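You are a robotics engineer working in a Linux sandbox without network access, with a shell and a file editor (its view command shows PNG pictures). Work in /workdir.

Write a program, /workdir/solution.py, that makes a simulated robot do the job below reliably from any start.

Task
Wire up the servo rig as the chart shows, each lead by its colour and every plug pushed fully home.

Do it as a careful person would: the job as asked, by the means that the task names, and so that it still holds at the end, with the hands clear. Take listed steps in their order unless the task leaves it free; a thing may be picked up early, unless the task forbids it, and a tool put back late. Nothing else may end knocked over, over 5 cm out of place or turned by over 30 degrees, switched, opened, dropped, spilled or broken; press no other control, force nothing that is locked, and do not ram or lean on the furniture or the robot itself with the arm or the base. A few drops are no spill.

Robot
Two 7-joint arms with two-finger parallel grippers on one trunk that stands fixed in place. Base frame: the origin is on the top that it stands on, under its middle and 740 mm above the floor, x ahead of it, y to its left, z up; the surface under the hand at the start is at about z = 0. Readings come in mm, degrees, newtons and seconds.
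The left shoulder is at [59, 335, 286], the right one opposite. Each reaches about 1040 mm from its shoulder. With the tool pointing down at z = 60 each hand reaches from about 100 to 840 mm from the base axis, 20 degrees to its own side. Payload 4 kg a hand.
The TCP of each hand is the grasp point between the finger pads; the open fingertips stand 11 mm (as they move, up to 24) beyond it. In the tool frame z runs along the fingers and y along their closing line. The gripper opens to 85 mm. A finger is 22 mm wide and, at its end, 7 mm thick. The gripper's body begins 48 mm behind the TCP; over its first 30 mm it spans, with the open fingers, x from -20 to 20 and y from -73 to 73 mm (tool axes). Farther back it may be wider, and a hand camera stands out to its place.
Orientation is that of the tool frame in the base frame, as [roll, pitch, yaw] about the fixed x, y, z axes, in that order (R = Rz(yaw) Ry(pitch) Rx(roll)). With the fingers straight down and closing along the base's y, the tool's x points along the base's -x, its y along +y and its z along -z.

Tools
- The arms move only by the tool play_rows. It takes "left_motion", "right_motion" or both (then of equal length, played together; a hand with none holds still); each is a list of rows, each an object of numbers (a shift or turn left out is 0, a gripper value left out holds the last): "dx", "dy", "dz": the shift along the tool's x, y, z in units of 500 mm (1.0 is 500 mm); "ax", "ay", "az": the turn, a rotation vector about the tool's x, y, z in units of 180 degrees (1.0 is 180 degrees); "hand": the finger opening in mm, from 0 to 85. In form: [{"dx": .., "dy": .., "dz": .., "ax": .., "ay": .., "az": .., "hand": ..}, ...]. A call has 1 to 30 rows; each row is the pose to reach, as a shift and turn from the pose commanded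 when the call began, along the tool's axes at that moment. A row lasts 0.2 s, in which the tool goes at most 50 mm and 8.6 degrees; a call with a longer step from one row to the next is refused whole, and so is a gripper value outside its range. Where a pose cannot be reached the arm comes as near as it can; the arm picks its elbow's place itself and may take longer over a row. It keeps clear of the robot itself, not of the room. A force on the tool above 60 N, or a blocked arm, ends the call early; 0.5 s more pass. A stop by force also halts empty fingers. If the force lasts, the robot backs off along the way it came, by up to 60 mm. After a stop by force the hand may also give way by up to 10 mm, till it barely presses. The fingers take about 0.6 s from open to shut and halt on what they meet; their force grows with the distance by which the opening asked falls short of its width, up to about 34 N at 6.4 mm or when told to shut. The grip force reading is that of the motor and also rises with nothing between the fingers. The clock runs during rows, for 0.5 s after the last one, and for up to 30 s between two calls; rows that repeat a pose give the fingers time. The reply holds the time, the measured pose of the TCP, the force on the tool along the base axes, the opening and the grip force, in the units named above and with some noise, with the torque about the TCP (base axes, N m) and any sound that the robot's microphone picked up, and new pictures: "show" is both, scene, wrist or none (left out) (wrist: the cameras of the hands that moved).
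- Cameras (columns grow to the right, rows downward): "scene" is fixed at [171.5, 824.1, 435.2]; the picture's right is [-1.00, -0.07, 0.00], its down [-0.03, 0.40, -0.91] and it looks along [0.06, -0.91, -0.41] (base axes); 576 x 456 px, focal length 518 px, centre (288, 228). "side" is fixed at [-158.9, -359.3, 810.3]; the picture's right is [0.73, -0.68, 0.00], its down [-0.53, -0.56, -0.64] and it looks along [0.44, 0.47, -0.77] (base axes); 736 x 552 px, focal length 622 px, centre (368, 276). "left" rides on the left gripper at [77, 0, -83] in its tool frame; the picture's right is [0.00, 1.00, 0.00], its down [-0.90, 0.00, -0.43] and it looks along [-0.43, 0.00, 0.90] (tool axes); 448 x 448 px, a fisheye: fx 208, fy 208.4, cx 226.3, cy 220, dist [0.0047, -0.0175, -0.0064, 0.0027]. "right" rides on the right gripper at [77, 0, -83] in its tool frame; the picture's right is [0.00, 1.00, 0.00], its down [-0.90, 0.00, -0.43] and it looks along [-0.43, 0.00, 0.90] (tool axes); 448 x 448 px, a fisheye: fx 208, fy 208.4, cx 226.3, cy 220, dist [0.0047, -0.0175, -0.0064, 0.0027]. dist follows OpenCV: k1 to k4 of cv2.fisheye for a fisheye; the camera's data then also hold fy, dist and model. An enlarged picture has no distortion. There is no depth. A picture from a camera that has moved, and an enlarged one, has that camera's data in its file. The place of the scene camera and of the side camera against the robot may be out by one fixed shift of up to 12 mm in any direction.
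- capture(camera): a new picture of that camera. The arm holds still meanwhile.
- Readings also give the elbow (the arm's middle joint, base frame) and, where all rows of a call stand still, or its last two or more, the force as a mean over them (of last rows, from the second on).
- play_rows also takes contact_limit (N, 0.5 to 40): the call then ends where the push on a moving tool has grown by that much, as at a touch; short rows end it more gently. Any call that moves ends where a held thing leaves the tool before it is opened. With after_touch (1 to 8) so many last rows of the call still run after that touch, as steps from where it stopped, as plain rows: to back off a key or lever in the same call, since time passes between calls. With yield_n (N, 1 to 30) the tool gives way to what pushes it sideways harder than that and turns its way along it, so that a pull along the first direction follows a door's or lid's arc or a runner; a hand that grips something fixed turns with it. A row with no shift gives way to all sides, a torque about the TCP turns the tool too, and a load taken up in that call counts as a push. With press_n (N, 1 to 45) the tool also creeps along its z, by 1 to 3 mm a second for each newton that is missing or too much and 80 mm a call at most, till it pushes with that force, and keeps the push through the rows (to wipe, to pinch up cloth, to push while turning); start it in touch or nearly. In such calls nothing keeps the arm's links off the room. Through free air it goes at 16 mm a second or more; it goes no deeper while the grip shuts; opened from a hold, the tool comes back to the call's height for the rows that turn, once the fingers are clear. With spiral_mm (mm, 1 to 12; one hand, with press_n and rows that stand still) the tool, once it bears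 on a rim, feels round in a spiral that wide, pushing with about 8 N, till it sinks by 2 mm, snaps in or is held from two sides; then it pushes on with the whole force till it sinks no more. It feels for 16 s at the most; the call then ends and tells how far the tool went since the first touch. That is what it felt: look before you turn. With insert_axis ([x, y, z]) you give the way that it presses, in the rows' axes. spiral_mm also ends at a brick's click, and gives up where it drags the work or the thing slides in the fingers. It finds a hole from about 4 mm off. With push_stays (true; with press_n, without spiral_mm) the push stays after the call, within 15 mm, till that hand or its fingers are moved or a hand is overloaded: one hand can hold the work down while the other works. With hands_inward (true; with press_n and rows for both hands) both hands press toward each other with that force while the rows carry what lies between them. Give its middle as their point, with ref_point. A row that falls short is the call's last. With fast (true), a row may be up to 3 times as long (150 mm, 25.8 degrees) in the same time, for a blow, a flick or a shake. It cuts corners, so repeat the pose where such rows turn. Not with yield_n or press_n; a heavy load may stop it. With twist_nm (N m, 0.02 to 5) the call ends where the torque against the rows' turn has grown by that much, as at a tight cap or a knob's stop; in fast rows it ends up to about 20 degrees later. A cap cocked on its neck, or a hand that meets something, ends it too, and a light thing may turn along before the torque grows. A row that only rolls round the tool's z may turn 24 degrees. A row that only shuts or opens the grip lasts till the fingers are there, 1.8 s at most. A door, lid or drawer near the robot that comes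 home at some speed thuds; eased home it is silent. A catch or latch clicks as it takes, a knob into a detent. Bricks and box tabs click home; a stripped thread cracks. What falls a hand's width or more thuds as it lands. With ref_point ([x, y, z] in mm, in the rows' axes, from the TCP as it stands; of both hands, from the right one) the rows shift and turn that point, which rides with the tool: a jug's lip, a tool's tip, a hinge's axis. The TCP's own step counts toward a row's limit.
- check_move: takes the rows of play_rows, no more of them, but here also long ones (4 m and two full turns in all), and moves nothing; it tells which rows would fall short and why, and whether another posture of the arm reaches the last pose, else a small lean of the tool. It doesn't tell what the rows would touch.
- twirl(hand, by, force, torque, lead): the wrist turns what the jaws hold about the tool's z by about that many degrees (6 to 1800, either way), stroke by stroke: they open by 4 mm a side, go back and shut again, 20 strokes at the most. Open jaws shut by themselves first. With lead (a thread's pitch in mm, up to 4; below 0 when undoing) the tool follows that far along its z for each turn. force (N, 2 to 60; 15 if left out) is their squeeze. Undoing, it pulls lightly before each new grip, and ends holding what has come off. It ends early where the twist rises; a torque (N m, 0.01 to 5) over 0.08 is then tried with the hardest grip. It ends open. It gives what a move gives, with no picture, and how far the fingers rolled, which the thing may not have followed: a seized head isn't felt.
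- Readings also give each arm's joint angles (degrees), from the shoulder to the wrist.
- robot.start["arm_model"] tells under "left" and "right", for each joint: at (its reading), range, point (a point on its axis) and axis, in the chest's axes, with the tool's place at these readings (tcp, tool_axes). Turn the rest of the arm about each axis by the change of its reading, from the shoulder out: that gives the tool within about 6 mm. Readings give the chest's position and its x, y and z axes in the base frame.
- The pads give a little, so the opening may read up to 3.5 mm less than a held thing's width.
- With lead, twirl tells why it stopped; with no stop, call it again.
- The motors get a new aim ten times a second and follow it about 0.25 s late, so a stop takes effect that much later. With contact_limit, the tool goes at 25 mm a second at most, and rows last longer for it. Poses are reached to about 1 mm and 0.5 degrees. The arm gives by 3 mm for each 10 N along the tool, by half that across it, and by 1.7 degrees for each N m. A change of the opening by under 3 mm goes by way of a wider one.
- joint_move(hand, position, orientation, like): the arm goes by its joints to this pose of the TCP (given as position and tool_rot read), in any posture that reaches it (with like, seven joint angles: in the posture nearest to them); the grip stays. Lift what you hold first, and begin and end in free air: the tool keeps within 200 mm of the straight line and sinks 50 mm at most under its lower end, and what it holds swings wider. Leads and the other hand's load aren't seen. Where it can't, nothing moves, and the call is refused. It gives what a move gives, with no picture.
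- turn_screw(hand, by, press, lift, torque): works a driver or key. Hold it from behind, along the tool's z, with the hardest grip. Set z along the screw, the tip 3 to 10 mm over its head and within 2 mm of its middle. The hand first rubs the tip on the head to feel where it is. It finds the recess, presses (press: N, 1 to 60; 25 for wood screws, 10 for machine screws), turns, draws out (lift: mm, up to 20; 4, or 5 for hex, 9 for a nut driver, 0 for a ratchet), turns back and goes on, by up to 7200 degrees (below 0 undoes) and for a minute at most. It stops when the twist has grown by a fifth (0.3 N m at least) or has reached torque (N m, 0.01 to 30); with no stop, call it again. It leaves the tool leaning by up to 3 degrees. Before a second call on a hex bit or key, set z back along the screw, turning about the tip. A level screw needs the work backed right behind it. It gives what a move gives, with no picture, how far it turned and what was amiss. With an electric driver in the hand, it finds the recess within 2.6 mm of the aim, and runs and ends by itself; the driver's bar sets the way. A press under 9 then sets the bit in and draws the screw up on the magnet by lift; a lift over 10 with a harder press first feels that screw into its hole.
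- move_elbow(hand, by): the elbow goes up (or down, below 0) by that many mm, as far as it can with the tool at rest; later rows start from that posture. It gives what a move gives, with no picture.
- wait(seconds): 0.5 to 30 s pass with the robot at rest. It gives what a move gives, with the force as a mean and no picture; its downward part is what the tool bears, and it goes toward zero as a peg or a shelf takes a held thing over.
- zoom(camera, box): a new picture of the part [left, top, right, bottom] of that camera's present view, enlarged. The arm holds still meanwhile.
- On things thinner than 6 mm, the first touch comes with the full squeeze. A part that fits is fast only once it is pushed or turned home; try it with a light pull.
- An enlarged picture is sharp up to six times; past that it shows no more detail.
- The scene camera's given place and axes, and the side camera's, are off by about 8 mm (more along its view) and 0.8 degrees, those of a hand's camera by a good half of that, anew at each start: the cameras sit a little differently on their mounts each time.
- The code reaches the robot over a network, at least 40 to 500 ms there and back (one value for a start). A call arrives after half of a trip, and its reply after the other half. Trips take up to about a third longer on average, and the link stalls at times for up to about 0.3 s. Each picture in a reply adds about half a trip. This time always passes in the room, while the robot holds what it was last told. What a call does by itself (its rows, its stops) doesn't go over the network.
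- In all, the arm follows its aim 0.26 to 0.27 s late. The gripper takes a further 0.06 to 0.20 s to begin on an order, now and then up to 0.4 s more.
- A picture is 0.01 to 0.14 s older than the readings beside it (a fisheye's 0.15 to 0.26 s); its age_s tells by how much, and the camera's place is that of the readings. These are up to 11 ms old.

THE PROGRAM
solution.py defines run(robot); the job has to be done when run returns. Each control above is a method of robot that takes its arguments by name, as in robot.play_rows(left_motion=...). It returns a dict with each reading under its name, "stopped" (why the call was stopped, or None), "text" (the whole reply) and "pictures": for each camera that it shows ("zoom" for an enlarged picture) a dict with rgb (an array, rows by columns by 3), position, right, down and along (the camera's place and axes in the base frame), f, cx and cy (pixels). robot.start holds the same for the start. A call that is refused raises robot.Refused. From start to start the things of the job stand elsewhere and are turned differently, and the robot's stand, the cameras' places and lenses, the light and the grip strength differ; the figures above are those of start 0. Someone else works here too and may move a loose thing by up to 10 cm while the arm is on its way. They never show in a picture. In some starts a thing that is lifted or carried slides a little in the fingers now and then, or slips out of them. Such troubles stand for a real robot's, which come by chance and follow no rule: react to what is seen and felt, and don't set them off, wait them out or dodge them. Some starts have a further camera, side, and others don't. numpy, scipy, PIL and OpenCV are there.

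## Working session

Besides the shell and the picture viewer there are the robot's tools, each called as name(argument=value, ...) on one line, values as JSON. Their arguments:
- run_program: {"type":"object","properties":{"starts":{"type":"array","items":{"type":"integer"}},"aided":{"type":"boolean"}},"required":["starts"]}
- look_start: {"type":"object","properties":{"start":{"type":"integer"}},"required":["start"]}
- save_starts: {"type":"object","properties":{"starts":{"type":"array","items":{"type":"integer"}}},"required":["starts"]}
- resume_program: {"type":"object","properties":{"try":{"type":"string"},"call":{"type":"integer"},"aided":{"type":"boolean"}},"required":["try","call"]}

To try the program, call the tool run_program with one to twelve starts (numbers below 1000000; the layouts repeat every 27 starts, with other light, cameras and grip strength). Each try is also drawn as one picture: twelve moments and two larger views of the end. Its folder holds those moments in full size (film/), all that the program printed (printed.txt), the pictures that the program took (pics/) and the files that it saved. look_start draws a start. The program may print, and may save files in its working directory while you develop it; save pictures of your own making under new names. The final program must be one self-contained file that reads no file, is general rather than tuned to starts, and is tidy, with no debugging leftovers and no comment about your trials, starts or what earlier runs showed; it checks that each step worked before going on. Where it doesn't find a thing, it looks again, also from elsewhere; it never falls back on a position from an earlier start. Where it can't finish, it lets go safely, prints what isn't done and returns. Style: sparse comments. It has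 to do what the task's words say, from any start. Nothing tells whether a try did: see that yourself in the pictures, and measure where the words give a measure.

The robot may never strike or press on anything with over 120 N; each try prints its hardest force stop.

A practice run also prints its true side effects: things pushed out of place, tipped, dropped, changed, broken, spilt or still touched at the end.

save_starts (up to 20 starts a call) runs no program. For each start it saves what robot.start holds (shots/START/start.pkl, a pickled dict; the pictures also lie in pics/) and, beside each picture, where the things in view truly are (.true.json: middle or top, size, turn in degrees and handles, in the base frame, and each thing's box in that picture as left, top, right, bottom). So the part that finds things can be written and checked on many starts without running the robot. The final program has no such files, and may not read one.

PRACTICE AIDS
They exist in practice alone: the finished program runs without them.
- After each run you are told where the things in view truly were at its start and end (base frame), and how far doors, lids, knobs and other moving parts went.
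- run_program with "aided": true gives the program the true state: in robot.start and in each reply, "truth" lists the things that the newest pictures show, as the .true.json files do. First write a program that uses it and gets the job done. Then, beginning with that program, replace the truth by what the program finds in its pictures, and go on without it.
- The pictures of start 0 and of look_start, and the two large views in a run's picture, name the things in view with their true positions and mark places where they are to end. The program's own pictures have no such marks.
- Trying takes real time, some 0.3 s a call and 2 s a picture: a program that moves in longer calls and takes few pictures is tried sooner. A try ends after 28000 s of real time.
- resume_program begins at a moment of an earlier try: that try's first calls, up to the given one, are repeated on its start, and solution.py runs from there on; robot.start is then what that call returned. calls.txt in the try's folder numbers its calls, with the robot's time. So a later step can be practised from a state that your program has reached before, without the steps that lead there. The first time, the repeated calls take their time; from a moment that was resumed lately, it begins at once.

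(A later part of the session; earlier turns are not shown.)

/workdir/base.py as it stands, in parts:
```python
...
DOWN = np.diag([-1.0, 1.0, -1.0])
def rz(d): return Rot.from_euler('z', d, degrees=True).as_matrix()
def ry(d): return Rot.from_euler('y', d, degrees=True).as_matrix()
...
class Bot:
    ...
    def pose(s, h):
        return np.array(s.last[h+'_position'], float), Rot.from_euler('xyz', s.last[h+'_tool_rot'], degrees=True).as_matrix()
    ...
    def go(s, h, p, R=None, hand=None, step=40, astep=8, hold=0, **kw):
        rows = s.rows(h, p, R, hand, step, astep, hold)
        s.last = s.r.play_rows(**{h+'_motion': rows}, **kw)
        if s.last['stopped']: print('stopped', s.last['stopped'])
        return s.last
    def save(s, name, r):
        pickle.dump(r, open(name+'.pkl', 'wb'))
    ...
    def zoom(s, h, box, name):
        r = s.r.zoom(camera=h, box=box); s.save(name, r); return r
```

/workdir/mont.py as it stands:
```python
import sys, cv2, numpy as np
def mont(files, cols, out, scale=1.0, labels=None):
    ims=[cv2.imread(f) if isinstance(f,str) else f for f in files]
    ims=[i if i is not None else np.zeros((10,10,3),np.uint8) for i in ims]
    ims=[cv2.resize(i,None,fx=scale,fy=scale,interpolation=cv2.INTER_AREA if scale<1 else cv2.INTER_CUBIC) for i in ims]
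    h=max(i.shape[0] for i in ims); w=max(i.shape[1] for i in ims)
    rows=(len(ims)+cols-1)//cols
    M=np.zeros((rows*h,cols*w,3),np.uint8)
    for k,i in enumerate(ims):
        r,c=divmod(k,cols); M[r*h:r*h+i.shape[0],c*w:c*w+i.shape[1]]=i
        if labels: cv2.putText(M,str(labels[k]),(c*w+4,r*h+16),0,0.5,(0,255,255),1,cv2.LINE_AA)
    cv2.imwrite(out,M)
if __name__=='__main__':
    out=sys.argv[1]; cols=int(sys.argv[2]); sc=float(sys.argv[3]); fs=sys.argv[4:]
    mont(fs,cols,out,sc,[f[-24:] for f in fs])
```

run_program(starts=[0], aided=true)

```text
start 0: the program ran to its end; ended at 20 s after 19 calls; force stops 0; side effects: none; picture: runs/003_start0/film.png
truly, at the start (base frame, mm): red lead middle [257.0, -244.0, 3.0]; red plug middle [176.0, -120.0, 7.0], turned 20.0 degrees; red plug middle [216.0, -101.0, 7.0], turned 23.0 degrees; yellow lead middle [196.0, 208.0, 3.0]; yellow plug middle [186.0, 57.0, 7.0], turned -175.0 degrees; yellow plug middle [230.0, 61.0, 7.0], turned -175.0 degrees; green lead middle [248.0, -156.0, 4.0]; green plug middle [273.0, 24.0, 7.0], turned -17.0 degrees; green plug middle [315.0, 11.0, 7.0], turned -10.0 degrees; blue lead middle [329.0, 331.0, 3.0]; blue plug middle [273.0, 193.0, 7.0], turned 166.0 degrees; blue plug middle [316.0, 183.0, 7.0], turned 166.0 degrees; wiring chart middle [580.0, 98.0, 161.0], turned -88.0 degrees; purple t-shirt middle [567.0, 550.0, 345.0]
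truly, at the end (base frame, mm): red lead middle [257.0, -244.0, 3.0]; red plug middle [176.0, -120.0, 7.0], turned 20.0 degrees; red plug middle [216.0, -101.0, 7.0], turned 23.0 degrees; yellow lead middle [196.0, 208.0, 3.0]; yellow plug middle [186.0, 57.0, 7.0], turned -175.0 degrees; yellow plug middle [230.0, 61.0, 7.0], turned -175.0 degrees; green lead middle [248.0, -156.0, 4.0]; green plug middle [273.0, 24.0, 7.0], turned -17.0 degrees; green plug middle [315.0, 11.0, 7.0], turned -10.0 degrees; blue lead middle [329.0, 331.0, 3.0]; blue plug middle [273.0, 193.0, 7.0], turned 166.0 degrees; blue plug middle [316.0, 183.0, 7.0], turned 166.0 degrees; wiring chart middle [580.0, 98.0, 161.0], turned -88.0 degrees; light switch rocker middle [684.0, -450.0, 403.0], turned to 7.0 degrees (shut -7.0, open 7.0)
truly, parts that move: light switch rocker turns from -7 (shut) to 7 (open) degrees: 7 at the start, 7 to 7 on the way, 7 at the end
{'name': 'blue plug', 'centre': [316.0, 183.0, 7.0], 'size': [18.0, 14.0, 46.0], 'yaw': 166.0, 'tilt': 90, 'foot_top_z': [0.0, 14.0]}, {'name': 'wiring chart', 'centre': [580.0, 98.0, 161.0], 'size': [420.0, 155.0, 322.0], 'yaw': -88.0, 'tilt': 0, 'foot_top_z': [0.0, 322.0]}, {'name': 'purple t-shirt', 'centre': [567.0, 550.0, 345.0], 'corners': [[480.0, 488.0, 325.0], [652.0, 474.0, 312.0], [624.0, 638.0, 319.0], [517.0, 647.0, 322.0]], 'top_z': 426.0}]
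clock: 4.0
left_position: [330.0, 99.3, 199.4]
left_tool_rot: [179.9, 0.0, -179.9]
left_ft_force: [-0.1, -0.2, -1.0]
left_ft_torque: [0.03, -0.01, 0.0]
left_opening: 84.9
left_grip_force: 0.0
left_joint angles: [8.1, 18.7, -41.1, 111.1, 14.9, 55.6, 123.7]
left_elbow: [192.0, 316.1, 686.5]
right_position: [300.6, -330.2, 299.1]
right_tool_rot: [180.0, 0.0, -180.0]
right_ft_force: [0.1, -0.3, 0.8]
right_ft_torque: [0.01, -0.01, -0.04]
right_opening: 85.1
right_grip_force: 0.1
right_joint angles: [23.7, -9.3, 20.2, 116.0, 3.4, 72.8, 175.3]
right_elbow: [1.6, -361.5, 699.4]
left joints allow a turn about the tool's z of: [110.0, -320.0]
chest position: [0.0, -0.1, 285.8]
chest axes: [[1.0, 0.0, 0.0], [0.0, 1.0, 0.0], [0.0, 0.0, 1.0]]
clock: 5.7
left_position: [330.3, 100.3, 90.1]
left_tool_rot: [-180.0, 0.0, -180.0]
left_ft_force: [0.2, -0.5, -0.2]
left_ft_torque: [0.0, 0.01, -0.02]
left_opening: 40.3
left_grip_force: 0.0
left_joint angles: [16.1, 30.5, -32.8, 120.3, 27.5, 36.6, 112.2]
left_elbow: [263.8, 279.6, 649.1]
right_position: [300.7, -330.2, 299.2]
right_tool_rot: [180.0, 0.0, -180.0]
right_ft_force: [0.9, -0.4, -0.4]
right_ft_torque: [0.01, 0.01, -0.04]
right_opening: 85.1
right_grip_force: 0.0
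right_joint angles: [23.7, -9.3, 20.2, 116.0, 3.3, 72.8, 175.3]
right_elbow: [1.6, -361.5, 699.4]
left joints allow a turn about the tool's z of: [100.0, -360.0]
chest position: [0.0, -0.1, 285.8]
chest axes: [[1.0, 0.0, 0.0], [0.0, 1.0, 0.0], [0.0, 0.0, 1.0]]
taken
1.74 times; it has an f, cx and cy of its own
{'position': array([253.4,  99.4, 172.8]), 'right': array([ 1.e-04,  1.e+00, -2.e-04]), 'down': array([ 0.9028, -0.    ,  0.4299]), 'along': array([ 4.299e-01, -2.000e-04, -9.028e-01]), 'f': 362.4, 'cx': 224.6, 'cy': 147.4, 'age_s': 0.184} (448, 448, 3)
{'position': array([219. ,  99.6, 144.6]), 'right': array([ 7.0e-04,  1.0e+00, -1.2e-03]), 'down': array([4.934e-01, 7.000e-04, 8.698e-01]), 'along': array([ 0.8698, -0.0013, -0.4934]), 'f': 279.1, 'cx': 227.1, 'cy': 266.2, 'age_s': 0.192} (448, 448, 3)
```

```bash
cd /workdir; ls runs/003_start0 runs/003_start0/*/; cat runs/003_start0/calls.txt; cd runs/003_start0; python3 ../../mont.py ../../v/a.png 4 1 pics/*.png
```

```text
runs/003_start0:
c0.pkl
c1.pkl
c2.pkl
c3.pkl
c4.pkl
c5.pkl
calls.txt
film
film.png
pics
printed.txt
solution.py
z0.pkl
z1.pkl
z2.pkl
z3.pkl

runs/003_start0/film/:
00_0s.png
01_0s.png
02_6s.png
03_6s.png
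04_6s.png
05_13s.png
06_13s.png
07_18s.png
08_18s.png
09_18s.png
10_20s.png
11_20s.png

runs/003_start0/pics/:
000_left.json
000_left.png
000_right.json
000_right.png
000_scene.json
000_scene.png
000_side.json
000_side.png
005_left.json
005_left.png
006_zoom.json
006_zoom.png
008_left.json
008_left.png
009_zoom.json
009_zoom.png
012_left.json
012_left.png
013_zoom.json
013_zoom.png
016_left.json
016_left.png
017_zoom.json
017_zoom.png
020_left.json
020_left.png
022_left.json
022_left.png
1 2.2 s play_rows
2 4.0 s play_rows
3 5.7 s play_rows
4 5.7 s capture
5 5.8 s zoom
6 8.1 s play_rows
7 8.1 s capture
8 8.2 s zoom
9 12.6 s play_rows
10 12.6 s capture
11 12.7 s zoom
12 14.1 s play_rows
13 15.8 s play_rows
14 15.9 s capture
15 16.0 s zoom
16 17.8 s play_rows
17 17.9 s capture
18 20.3 s play_rows
19 20.3 s capture
```

View /workdir/v/a.png

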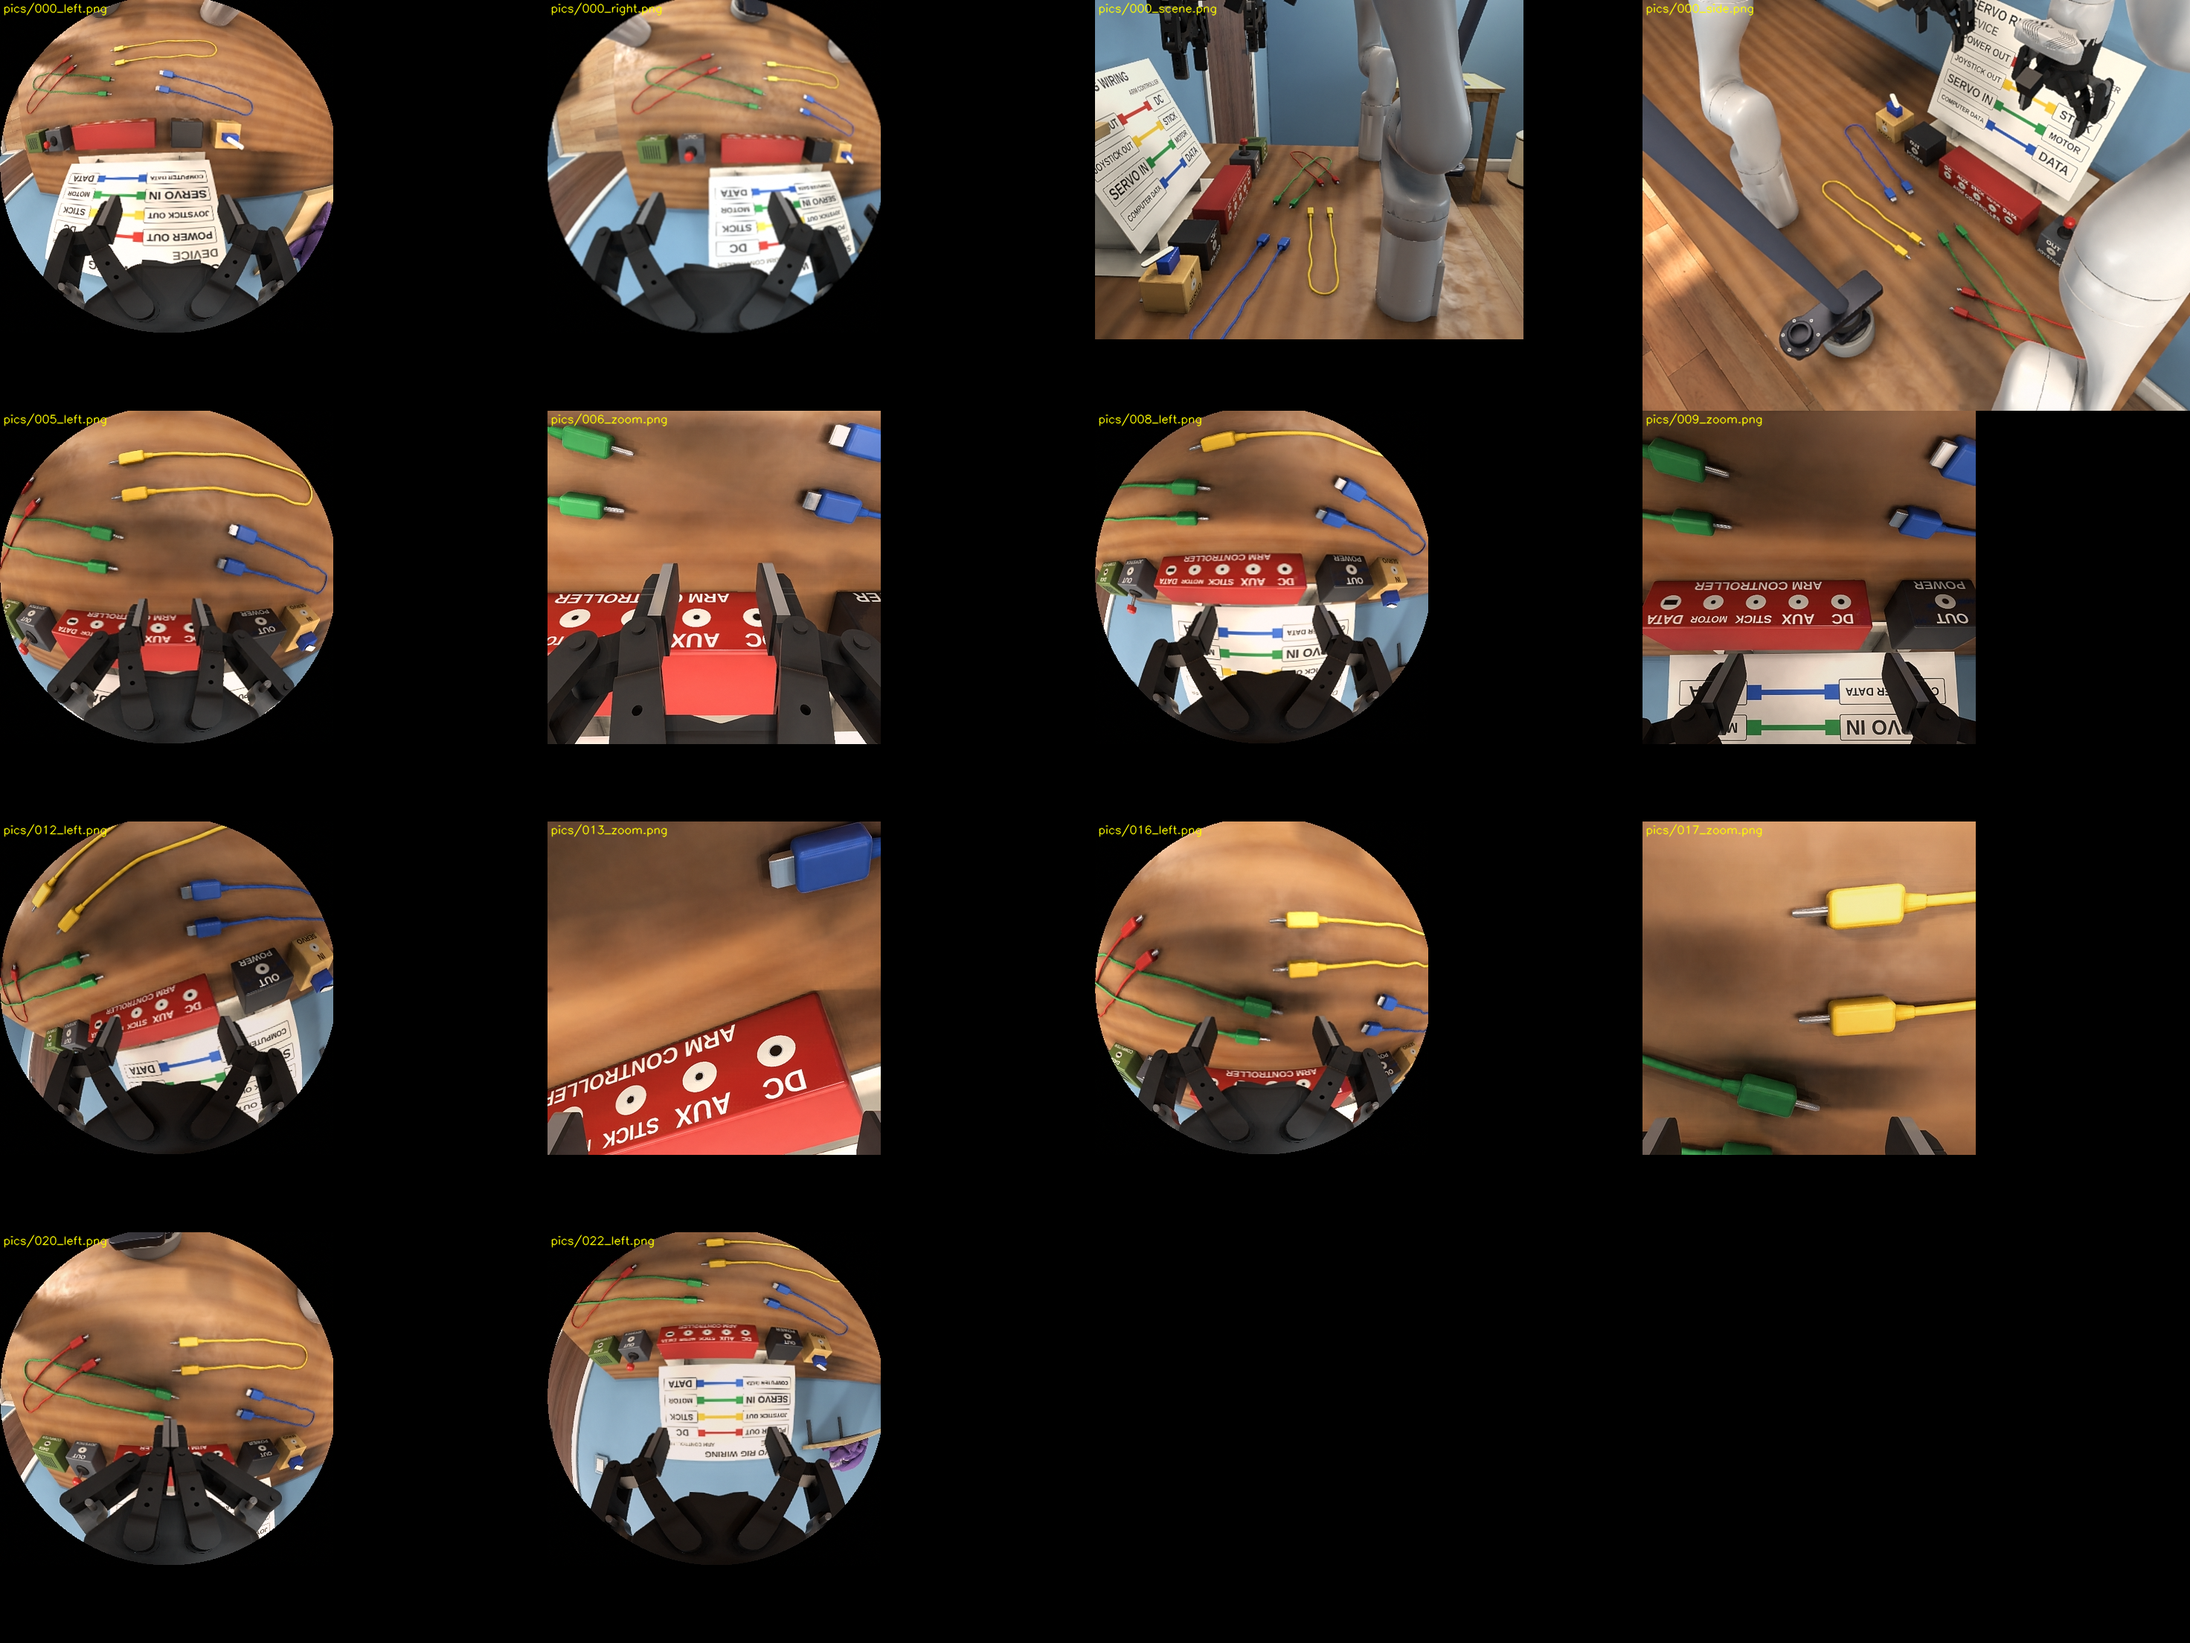

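```bash
cd /workdir/runs/003_start0; python3 - <<'E'
import pickle
for n in ['c1','c2','c3']:
    r=pickle.load(open(n+'.pkl','rb'))
    print(n, list(r.keys()), r['pictures']['left']['position'], r['pictures']['left']['right'])
E
tail -n +40 printed.txt | head -30; cat pics/012_left.json
```

```text
c1 ['stopped', 'text', 'taken', 'truth', 'pictures'] [219.   99.6 144.6] [ 8.0e-04  1.0e+00 -1.3e-03]
c2 ['stopped', 'text', 'taken', 'truth', 'pictures'] [224.6 162.  144.6] [0.4155 0.9035 0.1049]
c3 ['stopped', 'text', 'taken', 'truth', 'pictures'] [193.9  28.  132.5] [-0.0013  1.     -0.002 ]
chest position: [0.0, -0.1, 285.8]
chest axes: [[1.0, 0.0, 0.0], [0.0, 1.0, 0.0], [0.0, 0.0, 1.0]]
taken
1.74 times; it has an f, cx and cy of its own
{'position': array([253.4,  99.4, 172.8]), 'right': array([ 1.e-04,  1.e+00, -2.e-04]), 'down': array([ 0.9028, -0.    ,  0.4299]), 'along': array([ 4.299e-01, -2.000e-04, -9.028e-01]), 'f': 362.4, 'cx': 224.6, 'cy': 147.4, 'age_s': 0.184} (448, 448, 3)
{'position': array([219. ,  99.6, 144.6]), 'right': array([ 7.0e-04,  1.0e+00, -1.2e-03]), 'down': array([4.934e-01, 7.000e-04, 8.698e-01]), 'along': array([ 0.8698, -0.0013, -0.4934]), 'f': 279.1, 'cx': 227.1, 'cy': 266.2, 'age_s': 0.192} (448, 448, 3)
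{"position": [224.6, 162.0, 144.6], "right": [0.4155, 0.9035, 0.1049], "down": [0.5196, -0.3305, 0.7878], "along": [0.7465, -0.2728, -0.6068], "f": 208.0, "cx": 226.3, "cy": 220.0, "fy": 208.4, "dist": [0.0047, -0.0175, -0.0064, 0.0027], "model": "fisheye", "age_s": 0.165}
```

View /workdir/runs/003_start0/film.png

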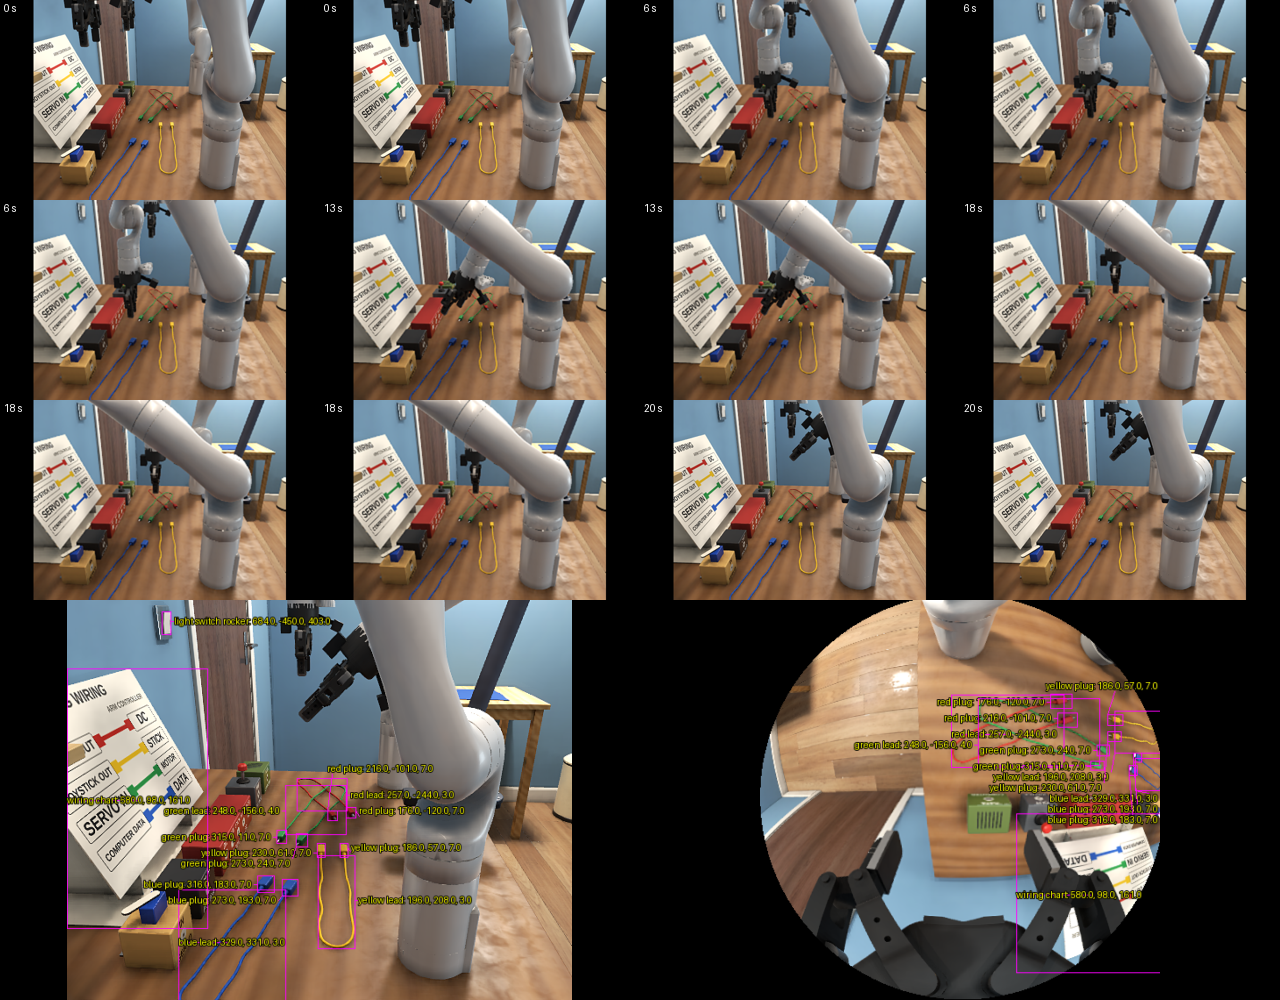

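```bash
cd /workdir; cat > geo.py <<'E'
import numpy as np, cv2, pickle, json, glob
def project(pic, P):
    P=np.asarray(P,float); d=P-pic['position']
    x,y,z=d@pic['right'],d@pic['down'],d@pic['along']
    if pic.get('model')=='fisheye':
        r=np.hypot(x,y)+1e-9; t=np.arctan2(r,z); k=pic['dist']; t2=t*t
        s=t*(1+t2*(k[0]+t2*(k[1]+t2*(k[2]+t2*k[3]))))/r
        return np.stack([pic['cx']+pic['f']*x*s,pic['cy']+pic['fy']*y*s],-1)
    return np.stack([pic['cx']+pic['f']*x/z,pic['cy']+pic['f']*y/z],-1)
def rectify(pic,o,u,v,w,h):
    g=np.asarray(o,float)+np.arange(w)[None,:,None]*np.asarray(u,float)+np.arange(h)[:,None,None]*np.asarray(v,float)
    m=project(pic,g).astype(np.float32)
    return cv2.remap(pic['rgb'],m[...,0],m[...,1],cv2.INTER_CUBIC)
def truth(i):
    T={}
    for f in glob.glob(f'/workdir/shots/{i}/pics/*.true.json'):
        for t in json.load(open(f))['things']: T[(t['name'],tuple(t['centre']))]=t
    return list(T.values())
E
python3 - <<'E'
from geo import *; from mont import mont
ims=[]
for i in range(27):
    s=pickle.load(open(f'shots/{i}/start.pkl','rb'))
    c=[t for t in truth(i) if 'chart' in t['name']][0]['centre']
    row=[]
    for cam in ['left','right']:
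        row.append(rectify(s['pictures'][cam],[c[0]+60,c[1]+220,330],[0,-2,0],[-0.75,0,-1.85],220,160))
    ims.append(np.hstack(row)[...,::-1].copy())
    print(i,s['pictures']['scene']['position'],s['pictures']['side']['position'],s['pictures']['left']['f'],s['pictures']['left']['cx'],s['pictures']['left']['cy'], s['pictures']['left']['rgb'].shape)
mont(ims,4,'v/a.png',1,list(range(27)))
E
```

```text
0 [171.5 824.1 435.2] [-158.9 -359.3  810.3] 208.0 226.3 220.0 (448, 448, 3)
1 [ 35.7 782.4 448.5] [ 161.5 -645.1  644.7] 208.0 226.3 220.0 (448, 448, 3)
2 [-27.6 791.2 344. ] [ 121.2 1288.7 1136.5] 208.0 226.3 220.0 (448, 448, 3)
3 [  8.2 790.  390.2] [ 110.  -630.7  648.8] 208.0 226.3 220.0 (448, 448, 3)
4 [-24.3 781.9 401.2] [ 371.2  846.8 1039.9] 208.0 226.3 220.0 (448, 448, 3)
5 [ 68.9 753.5 448.7] [ 147.3 -732.3  590.5] 208.0 226.3 220.0 (448, 448, 3)
6 [ 91.6 820.9 371.2] [ 155.8 -711.4  523.6] 208.0 226.3 220.0 (448, 448, 3)
7 [ 43.7 790.7 429.2] [ -85.3 -315.4  844.9] 208.0 226.3 220.0 (448, 448, 3)
8 [ -27.8 -711.8  386.4] [  110.3 -1257.5  1081.1] 208.0 226.3 220.0 (448, 448, 3)
9 [ -24.3 -825.1  323.9] [-223.1  366.3  694.4] 208.0 226.3 220.0 (448, 448, 3)
10 [ 15.  702.3 523.1] [  73.4 -678.7  648.2] 208.0 226.3 220.0 (448, 448, 3)
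11 [142.  824.1 393.3] [  57.3 -630.8  626.2] 208.0 226.3 220.0 (448, 448, 3)
12 [ -86.  -776.1  415.4] [ 21.4 691.1 415.9] 208.0 226.3 220.0 (448, 448, 3)
13 [   3.3 -702.2  455.4] [148.3 728.6 627.3] 208.0 226.3 220.0 (448, 448, 3)
14 [176.7 837.7 392.5] [-281.3 -627.8 1027. ] 208.0 226.3 220.0 (448, 448, 3)
15 [  12.8 -824.8  397.5] [-214.   377.9  698.4] 208.0 226.3 220.0 (448, 448, 3)
16 [ 28.8 775.3 465.9] [ 390.9  873.6 1008. ] 208.0 226.3 220.0 (448, 448, 3)
17 [162.4 841.1 337.9] [  75.7 -744.7  378. ] 208.0 226.3 220.0 (448, 448, 3)
18 [141.6 836.4 345.3] [  94.1 -756.4  345.1] 208.0 226.3 220.0 (448, 448, 3)
19 [  56.9 -745.1  337.3] [ 539.4 -856.   910.8] 208.0 226.3 220.0 (448, 448, 3)
20 [ -13.9 -712.4  388. ] [184.6 729.5 629.1] 208.0 226.3 220.0 (448, 448, 3)
21 [  34.2 -798.5  378.9] [209.7 677.8 636.1] 208.0 226.3 220.0 (448, 448, 3)
22 [159.7 813.4 440.5] [  56.1 -611.   654.9] 208.0 226.3 220.0 (448, 448, 3)
23 [ 190.9 -804.8  418.4] [ -58.1 -420.5  830.2] 208.0 226.3 220.0 (448, 448, 3)
24 [-30.9 797.  354. ] [ -82.7 -414.6  792.5] 208.0 226.3 220.0 (448, 448, 3)
25 [ 134.9 -853.1  391.5] [-13.2 374.6 827.6] 208.0 226.3 220.0 (448, 448, 3)
26 [ 261.7 -850.3  448.9] [-251.9 -690.2 1039.3] 208.0 226.3 220.0 (448, 448, 3)
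```

View /workdir/v/a.png

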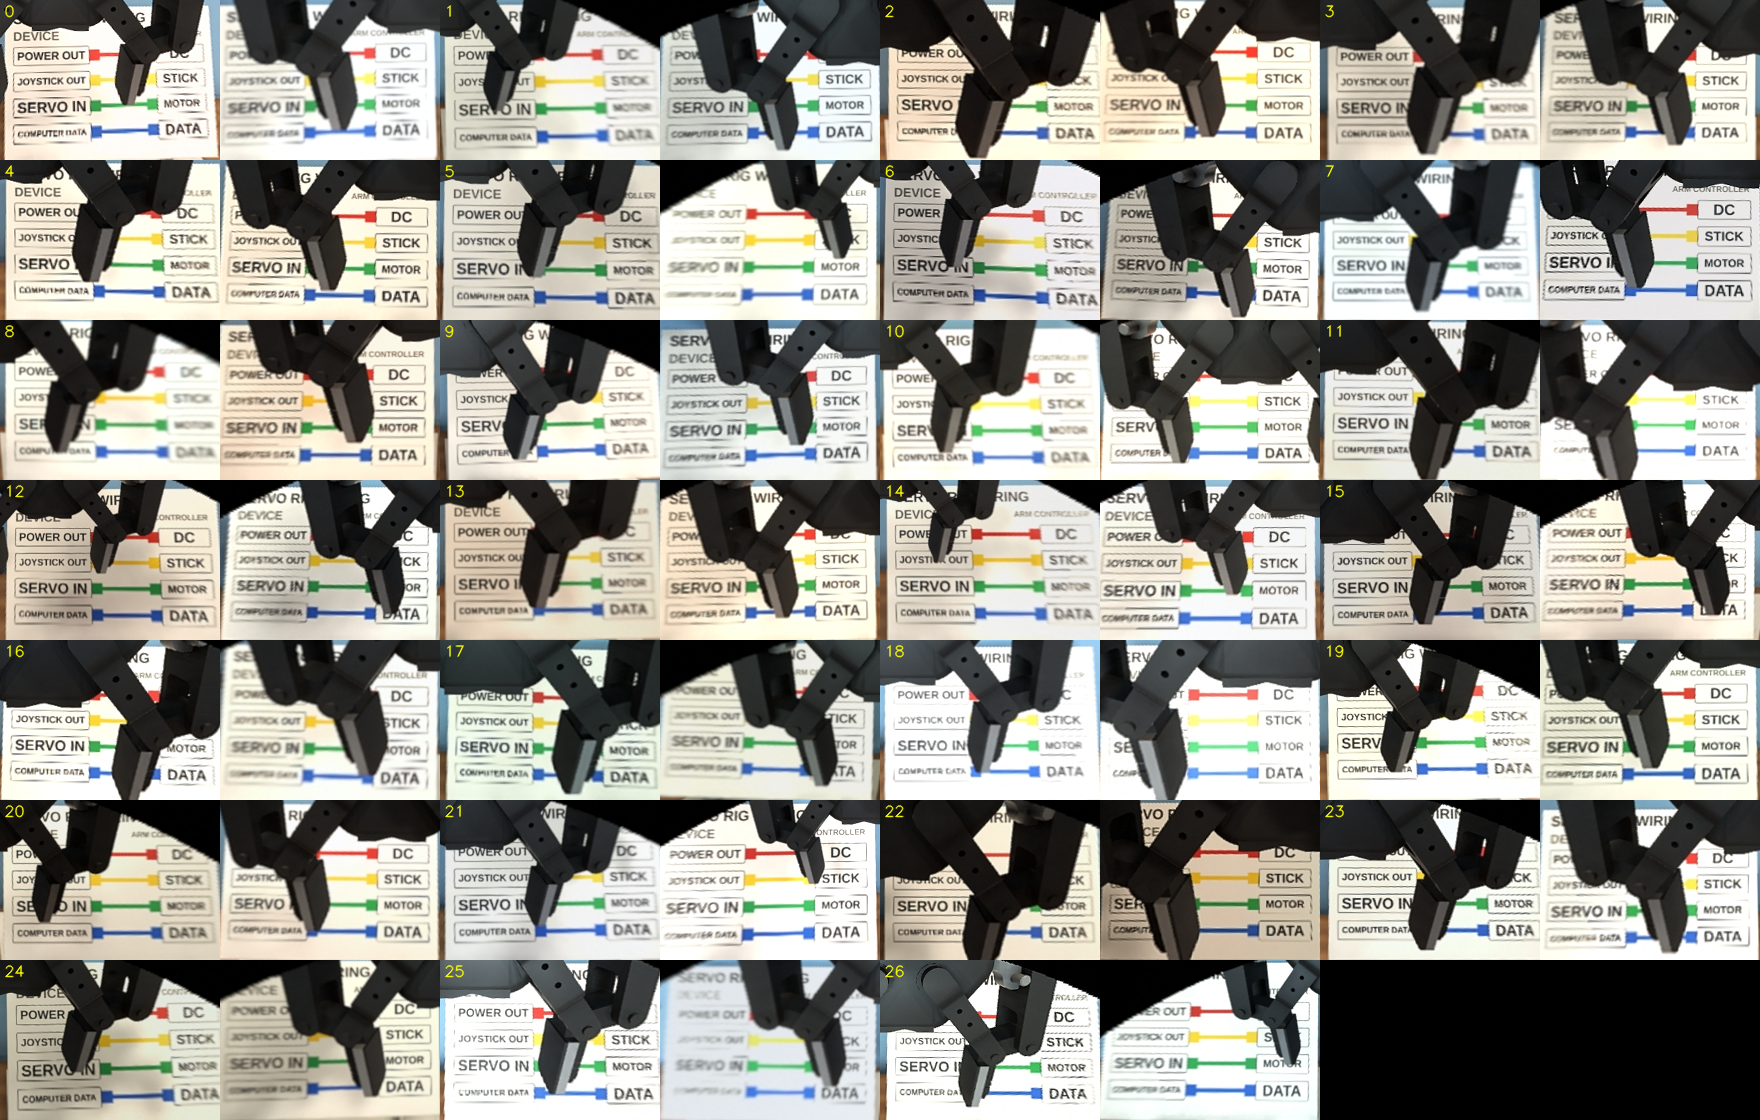

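```bash
cd /workdir; python3 - <<'E'
from geo import *; from mont import mont
ims=[]
for i in range(27):
    s=pickle.load(open(f'shots/{i}/start.pkl','rb'))
    a=rectify(s['pictures']['left'],[560,450,55],[0,-2,0],[-2,0,0],450,100)
    b=rectify(s['pictures']['right'],[560,450,55],[0,-2,0],[-2,0,0],450,100)
    a[:,225:]=b[:,225:]
    ims.append(a[...,::-1].copy())
mont(ims,4,'v/a.png',1,list(range(27)))
for i in [0,1,5]:
    s=pickle.load(open(f'shots/{i}/start.pkl','rb'))
    print(s['left_joint angles'],s['right_joint angles'])
E
```

```text
[-10.0, 13.1, -39.0, 88.0, 8.3, 81.8, 150.6] [25.2, 10.7, -15.4, 86.0, 2.8, 83.7, 139.4]
[-33.5, 39.8, -76.9, 80.9, 38.6, 88.7, 139.4] [5.2, 23.0, -33.8, 88.4, 13.1, 72.7, 139.2]
[-1.3, 14.0, -31.2, 86.2, 7.3, 81.8, 149.9] [-36.2, 32.7, -74.6, 86.9, 31.6, 84.3, 141.0]
```

View /workdir/v/a.png

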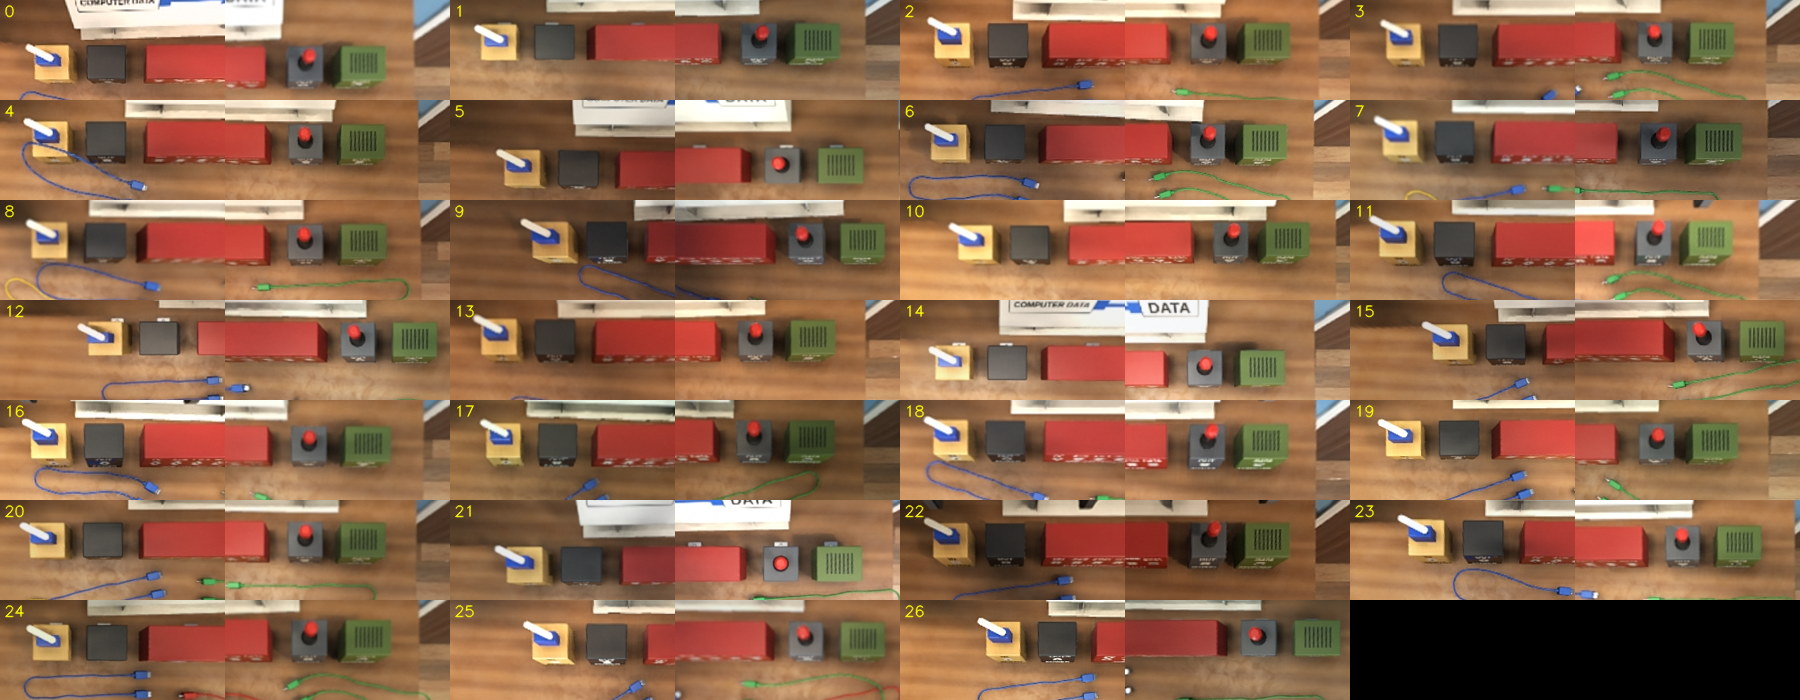

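```bash
cd /workdir; cat base.py geo.py > solution.py; cat >> solution.py <<'E'
def find_ctrl(start):
    best=None
    for cam in ['left','right']:
        a=rectify(start['pictures'][cam],[700,450,55],[0,-2,0],[-2,0,0],450,200).astype(np.float32)
        m=((a[...,0]>1.9*a[...,1])&(a[...,0]>1.9*a[...,2])&(a[...,1]<1.35*a[...,2]+8)&(a[...,0]>40)).astype(np.uint8)
        m=cv2.morphologyEx(m,cv2.MORPH_OPEN,np.ones((7,7),np.uint8))
        n,l,st,c=cv2.connectedComponentsWithStats(m)
        if n<2: continue
        k=1+np.argmax(st[1:,4])
        r=(st[k,4],700-2*c[k,1],450-2*c[k,0]); print(cam,r,st[k])
        if best is None or r[0]>best[0]: best=r
    return best[1]-35,best[2]
def zoom_at(b,h,pic,P,half,name):
    u,v=project(pic,P)
    return b.zoom(h,[int(u-half),int(v-half),int(u+half),int(v+half)],name)
def run(robot):
    b = Bot(robot)
    fx,fy=find_ctrl(robot.start); print(fx,fy)
    park={'left':([200,600,300],rz(70)@DOWN),'right':([200,-600,300],rz(-70)@DOWN)}
    b.go('right',*park['right'])
    for h,s in (('left',1),('right',-1)):
        poses=[(-90,0,160,0,-25),(-70,60,110,0,-15),(-60,200,130,0,0),(-100,60,100,90,0),(-90,-60,110,40,-15),(-90,-40,100,-40,-15),(-130,0,55,0,0)]
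        for i,(dx,dy,z,yaw,tilt) in enumerate(poses):
            p=[fx+dx,fy+s*dy,z]; R=rz(s*yaw)@ry(tilt)@DOWN
            b.go(h,p,R,hold=1)
            q,Q=b.pose(h); print(h,i,np.round(q-p,1),np.round(Rot.from_matrix(Q@R.T).as_rotvec(degrees=True),1),b.last[h+'_joint angles'])
            r=b.r.capture(camera=h); r['pose']=b.pose(h); b.save(f'{h}{i}',r)
            if i in (0,1,3,6):
                r=zoom_at(b,h,r['pictures'][h],[fx,fy,28],70,f'z{h}{i}')
        b.go(h,[fx-130,fy,300],DOWN)
        b.go(h,*park[h])
E
```

```text
(no output)
```

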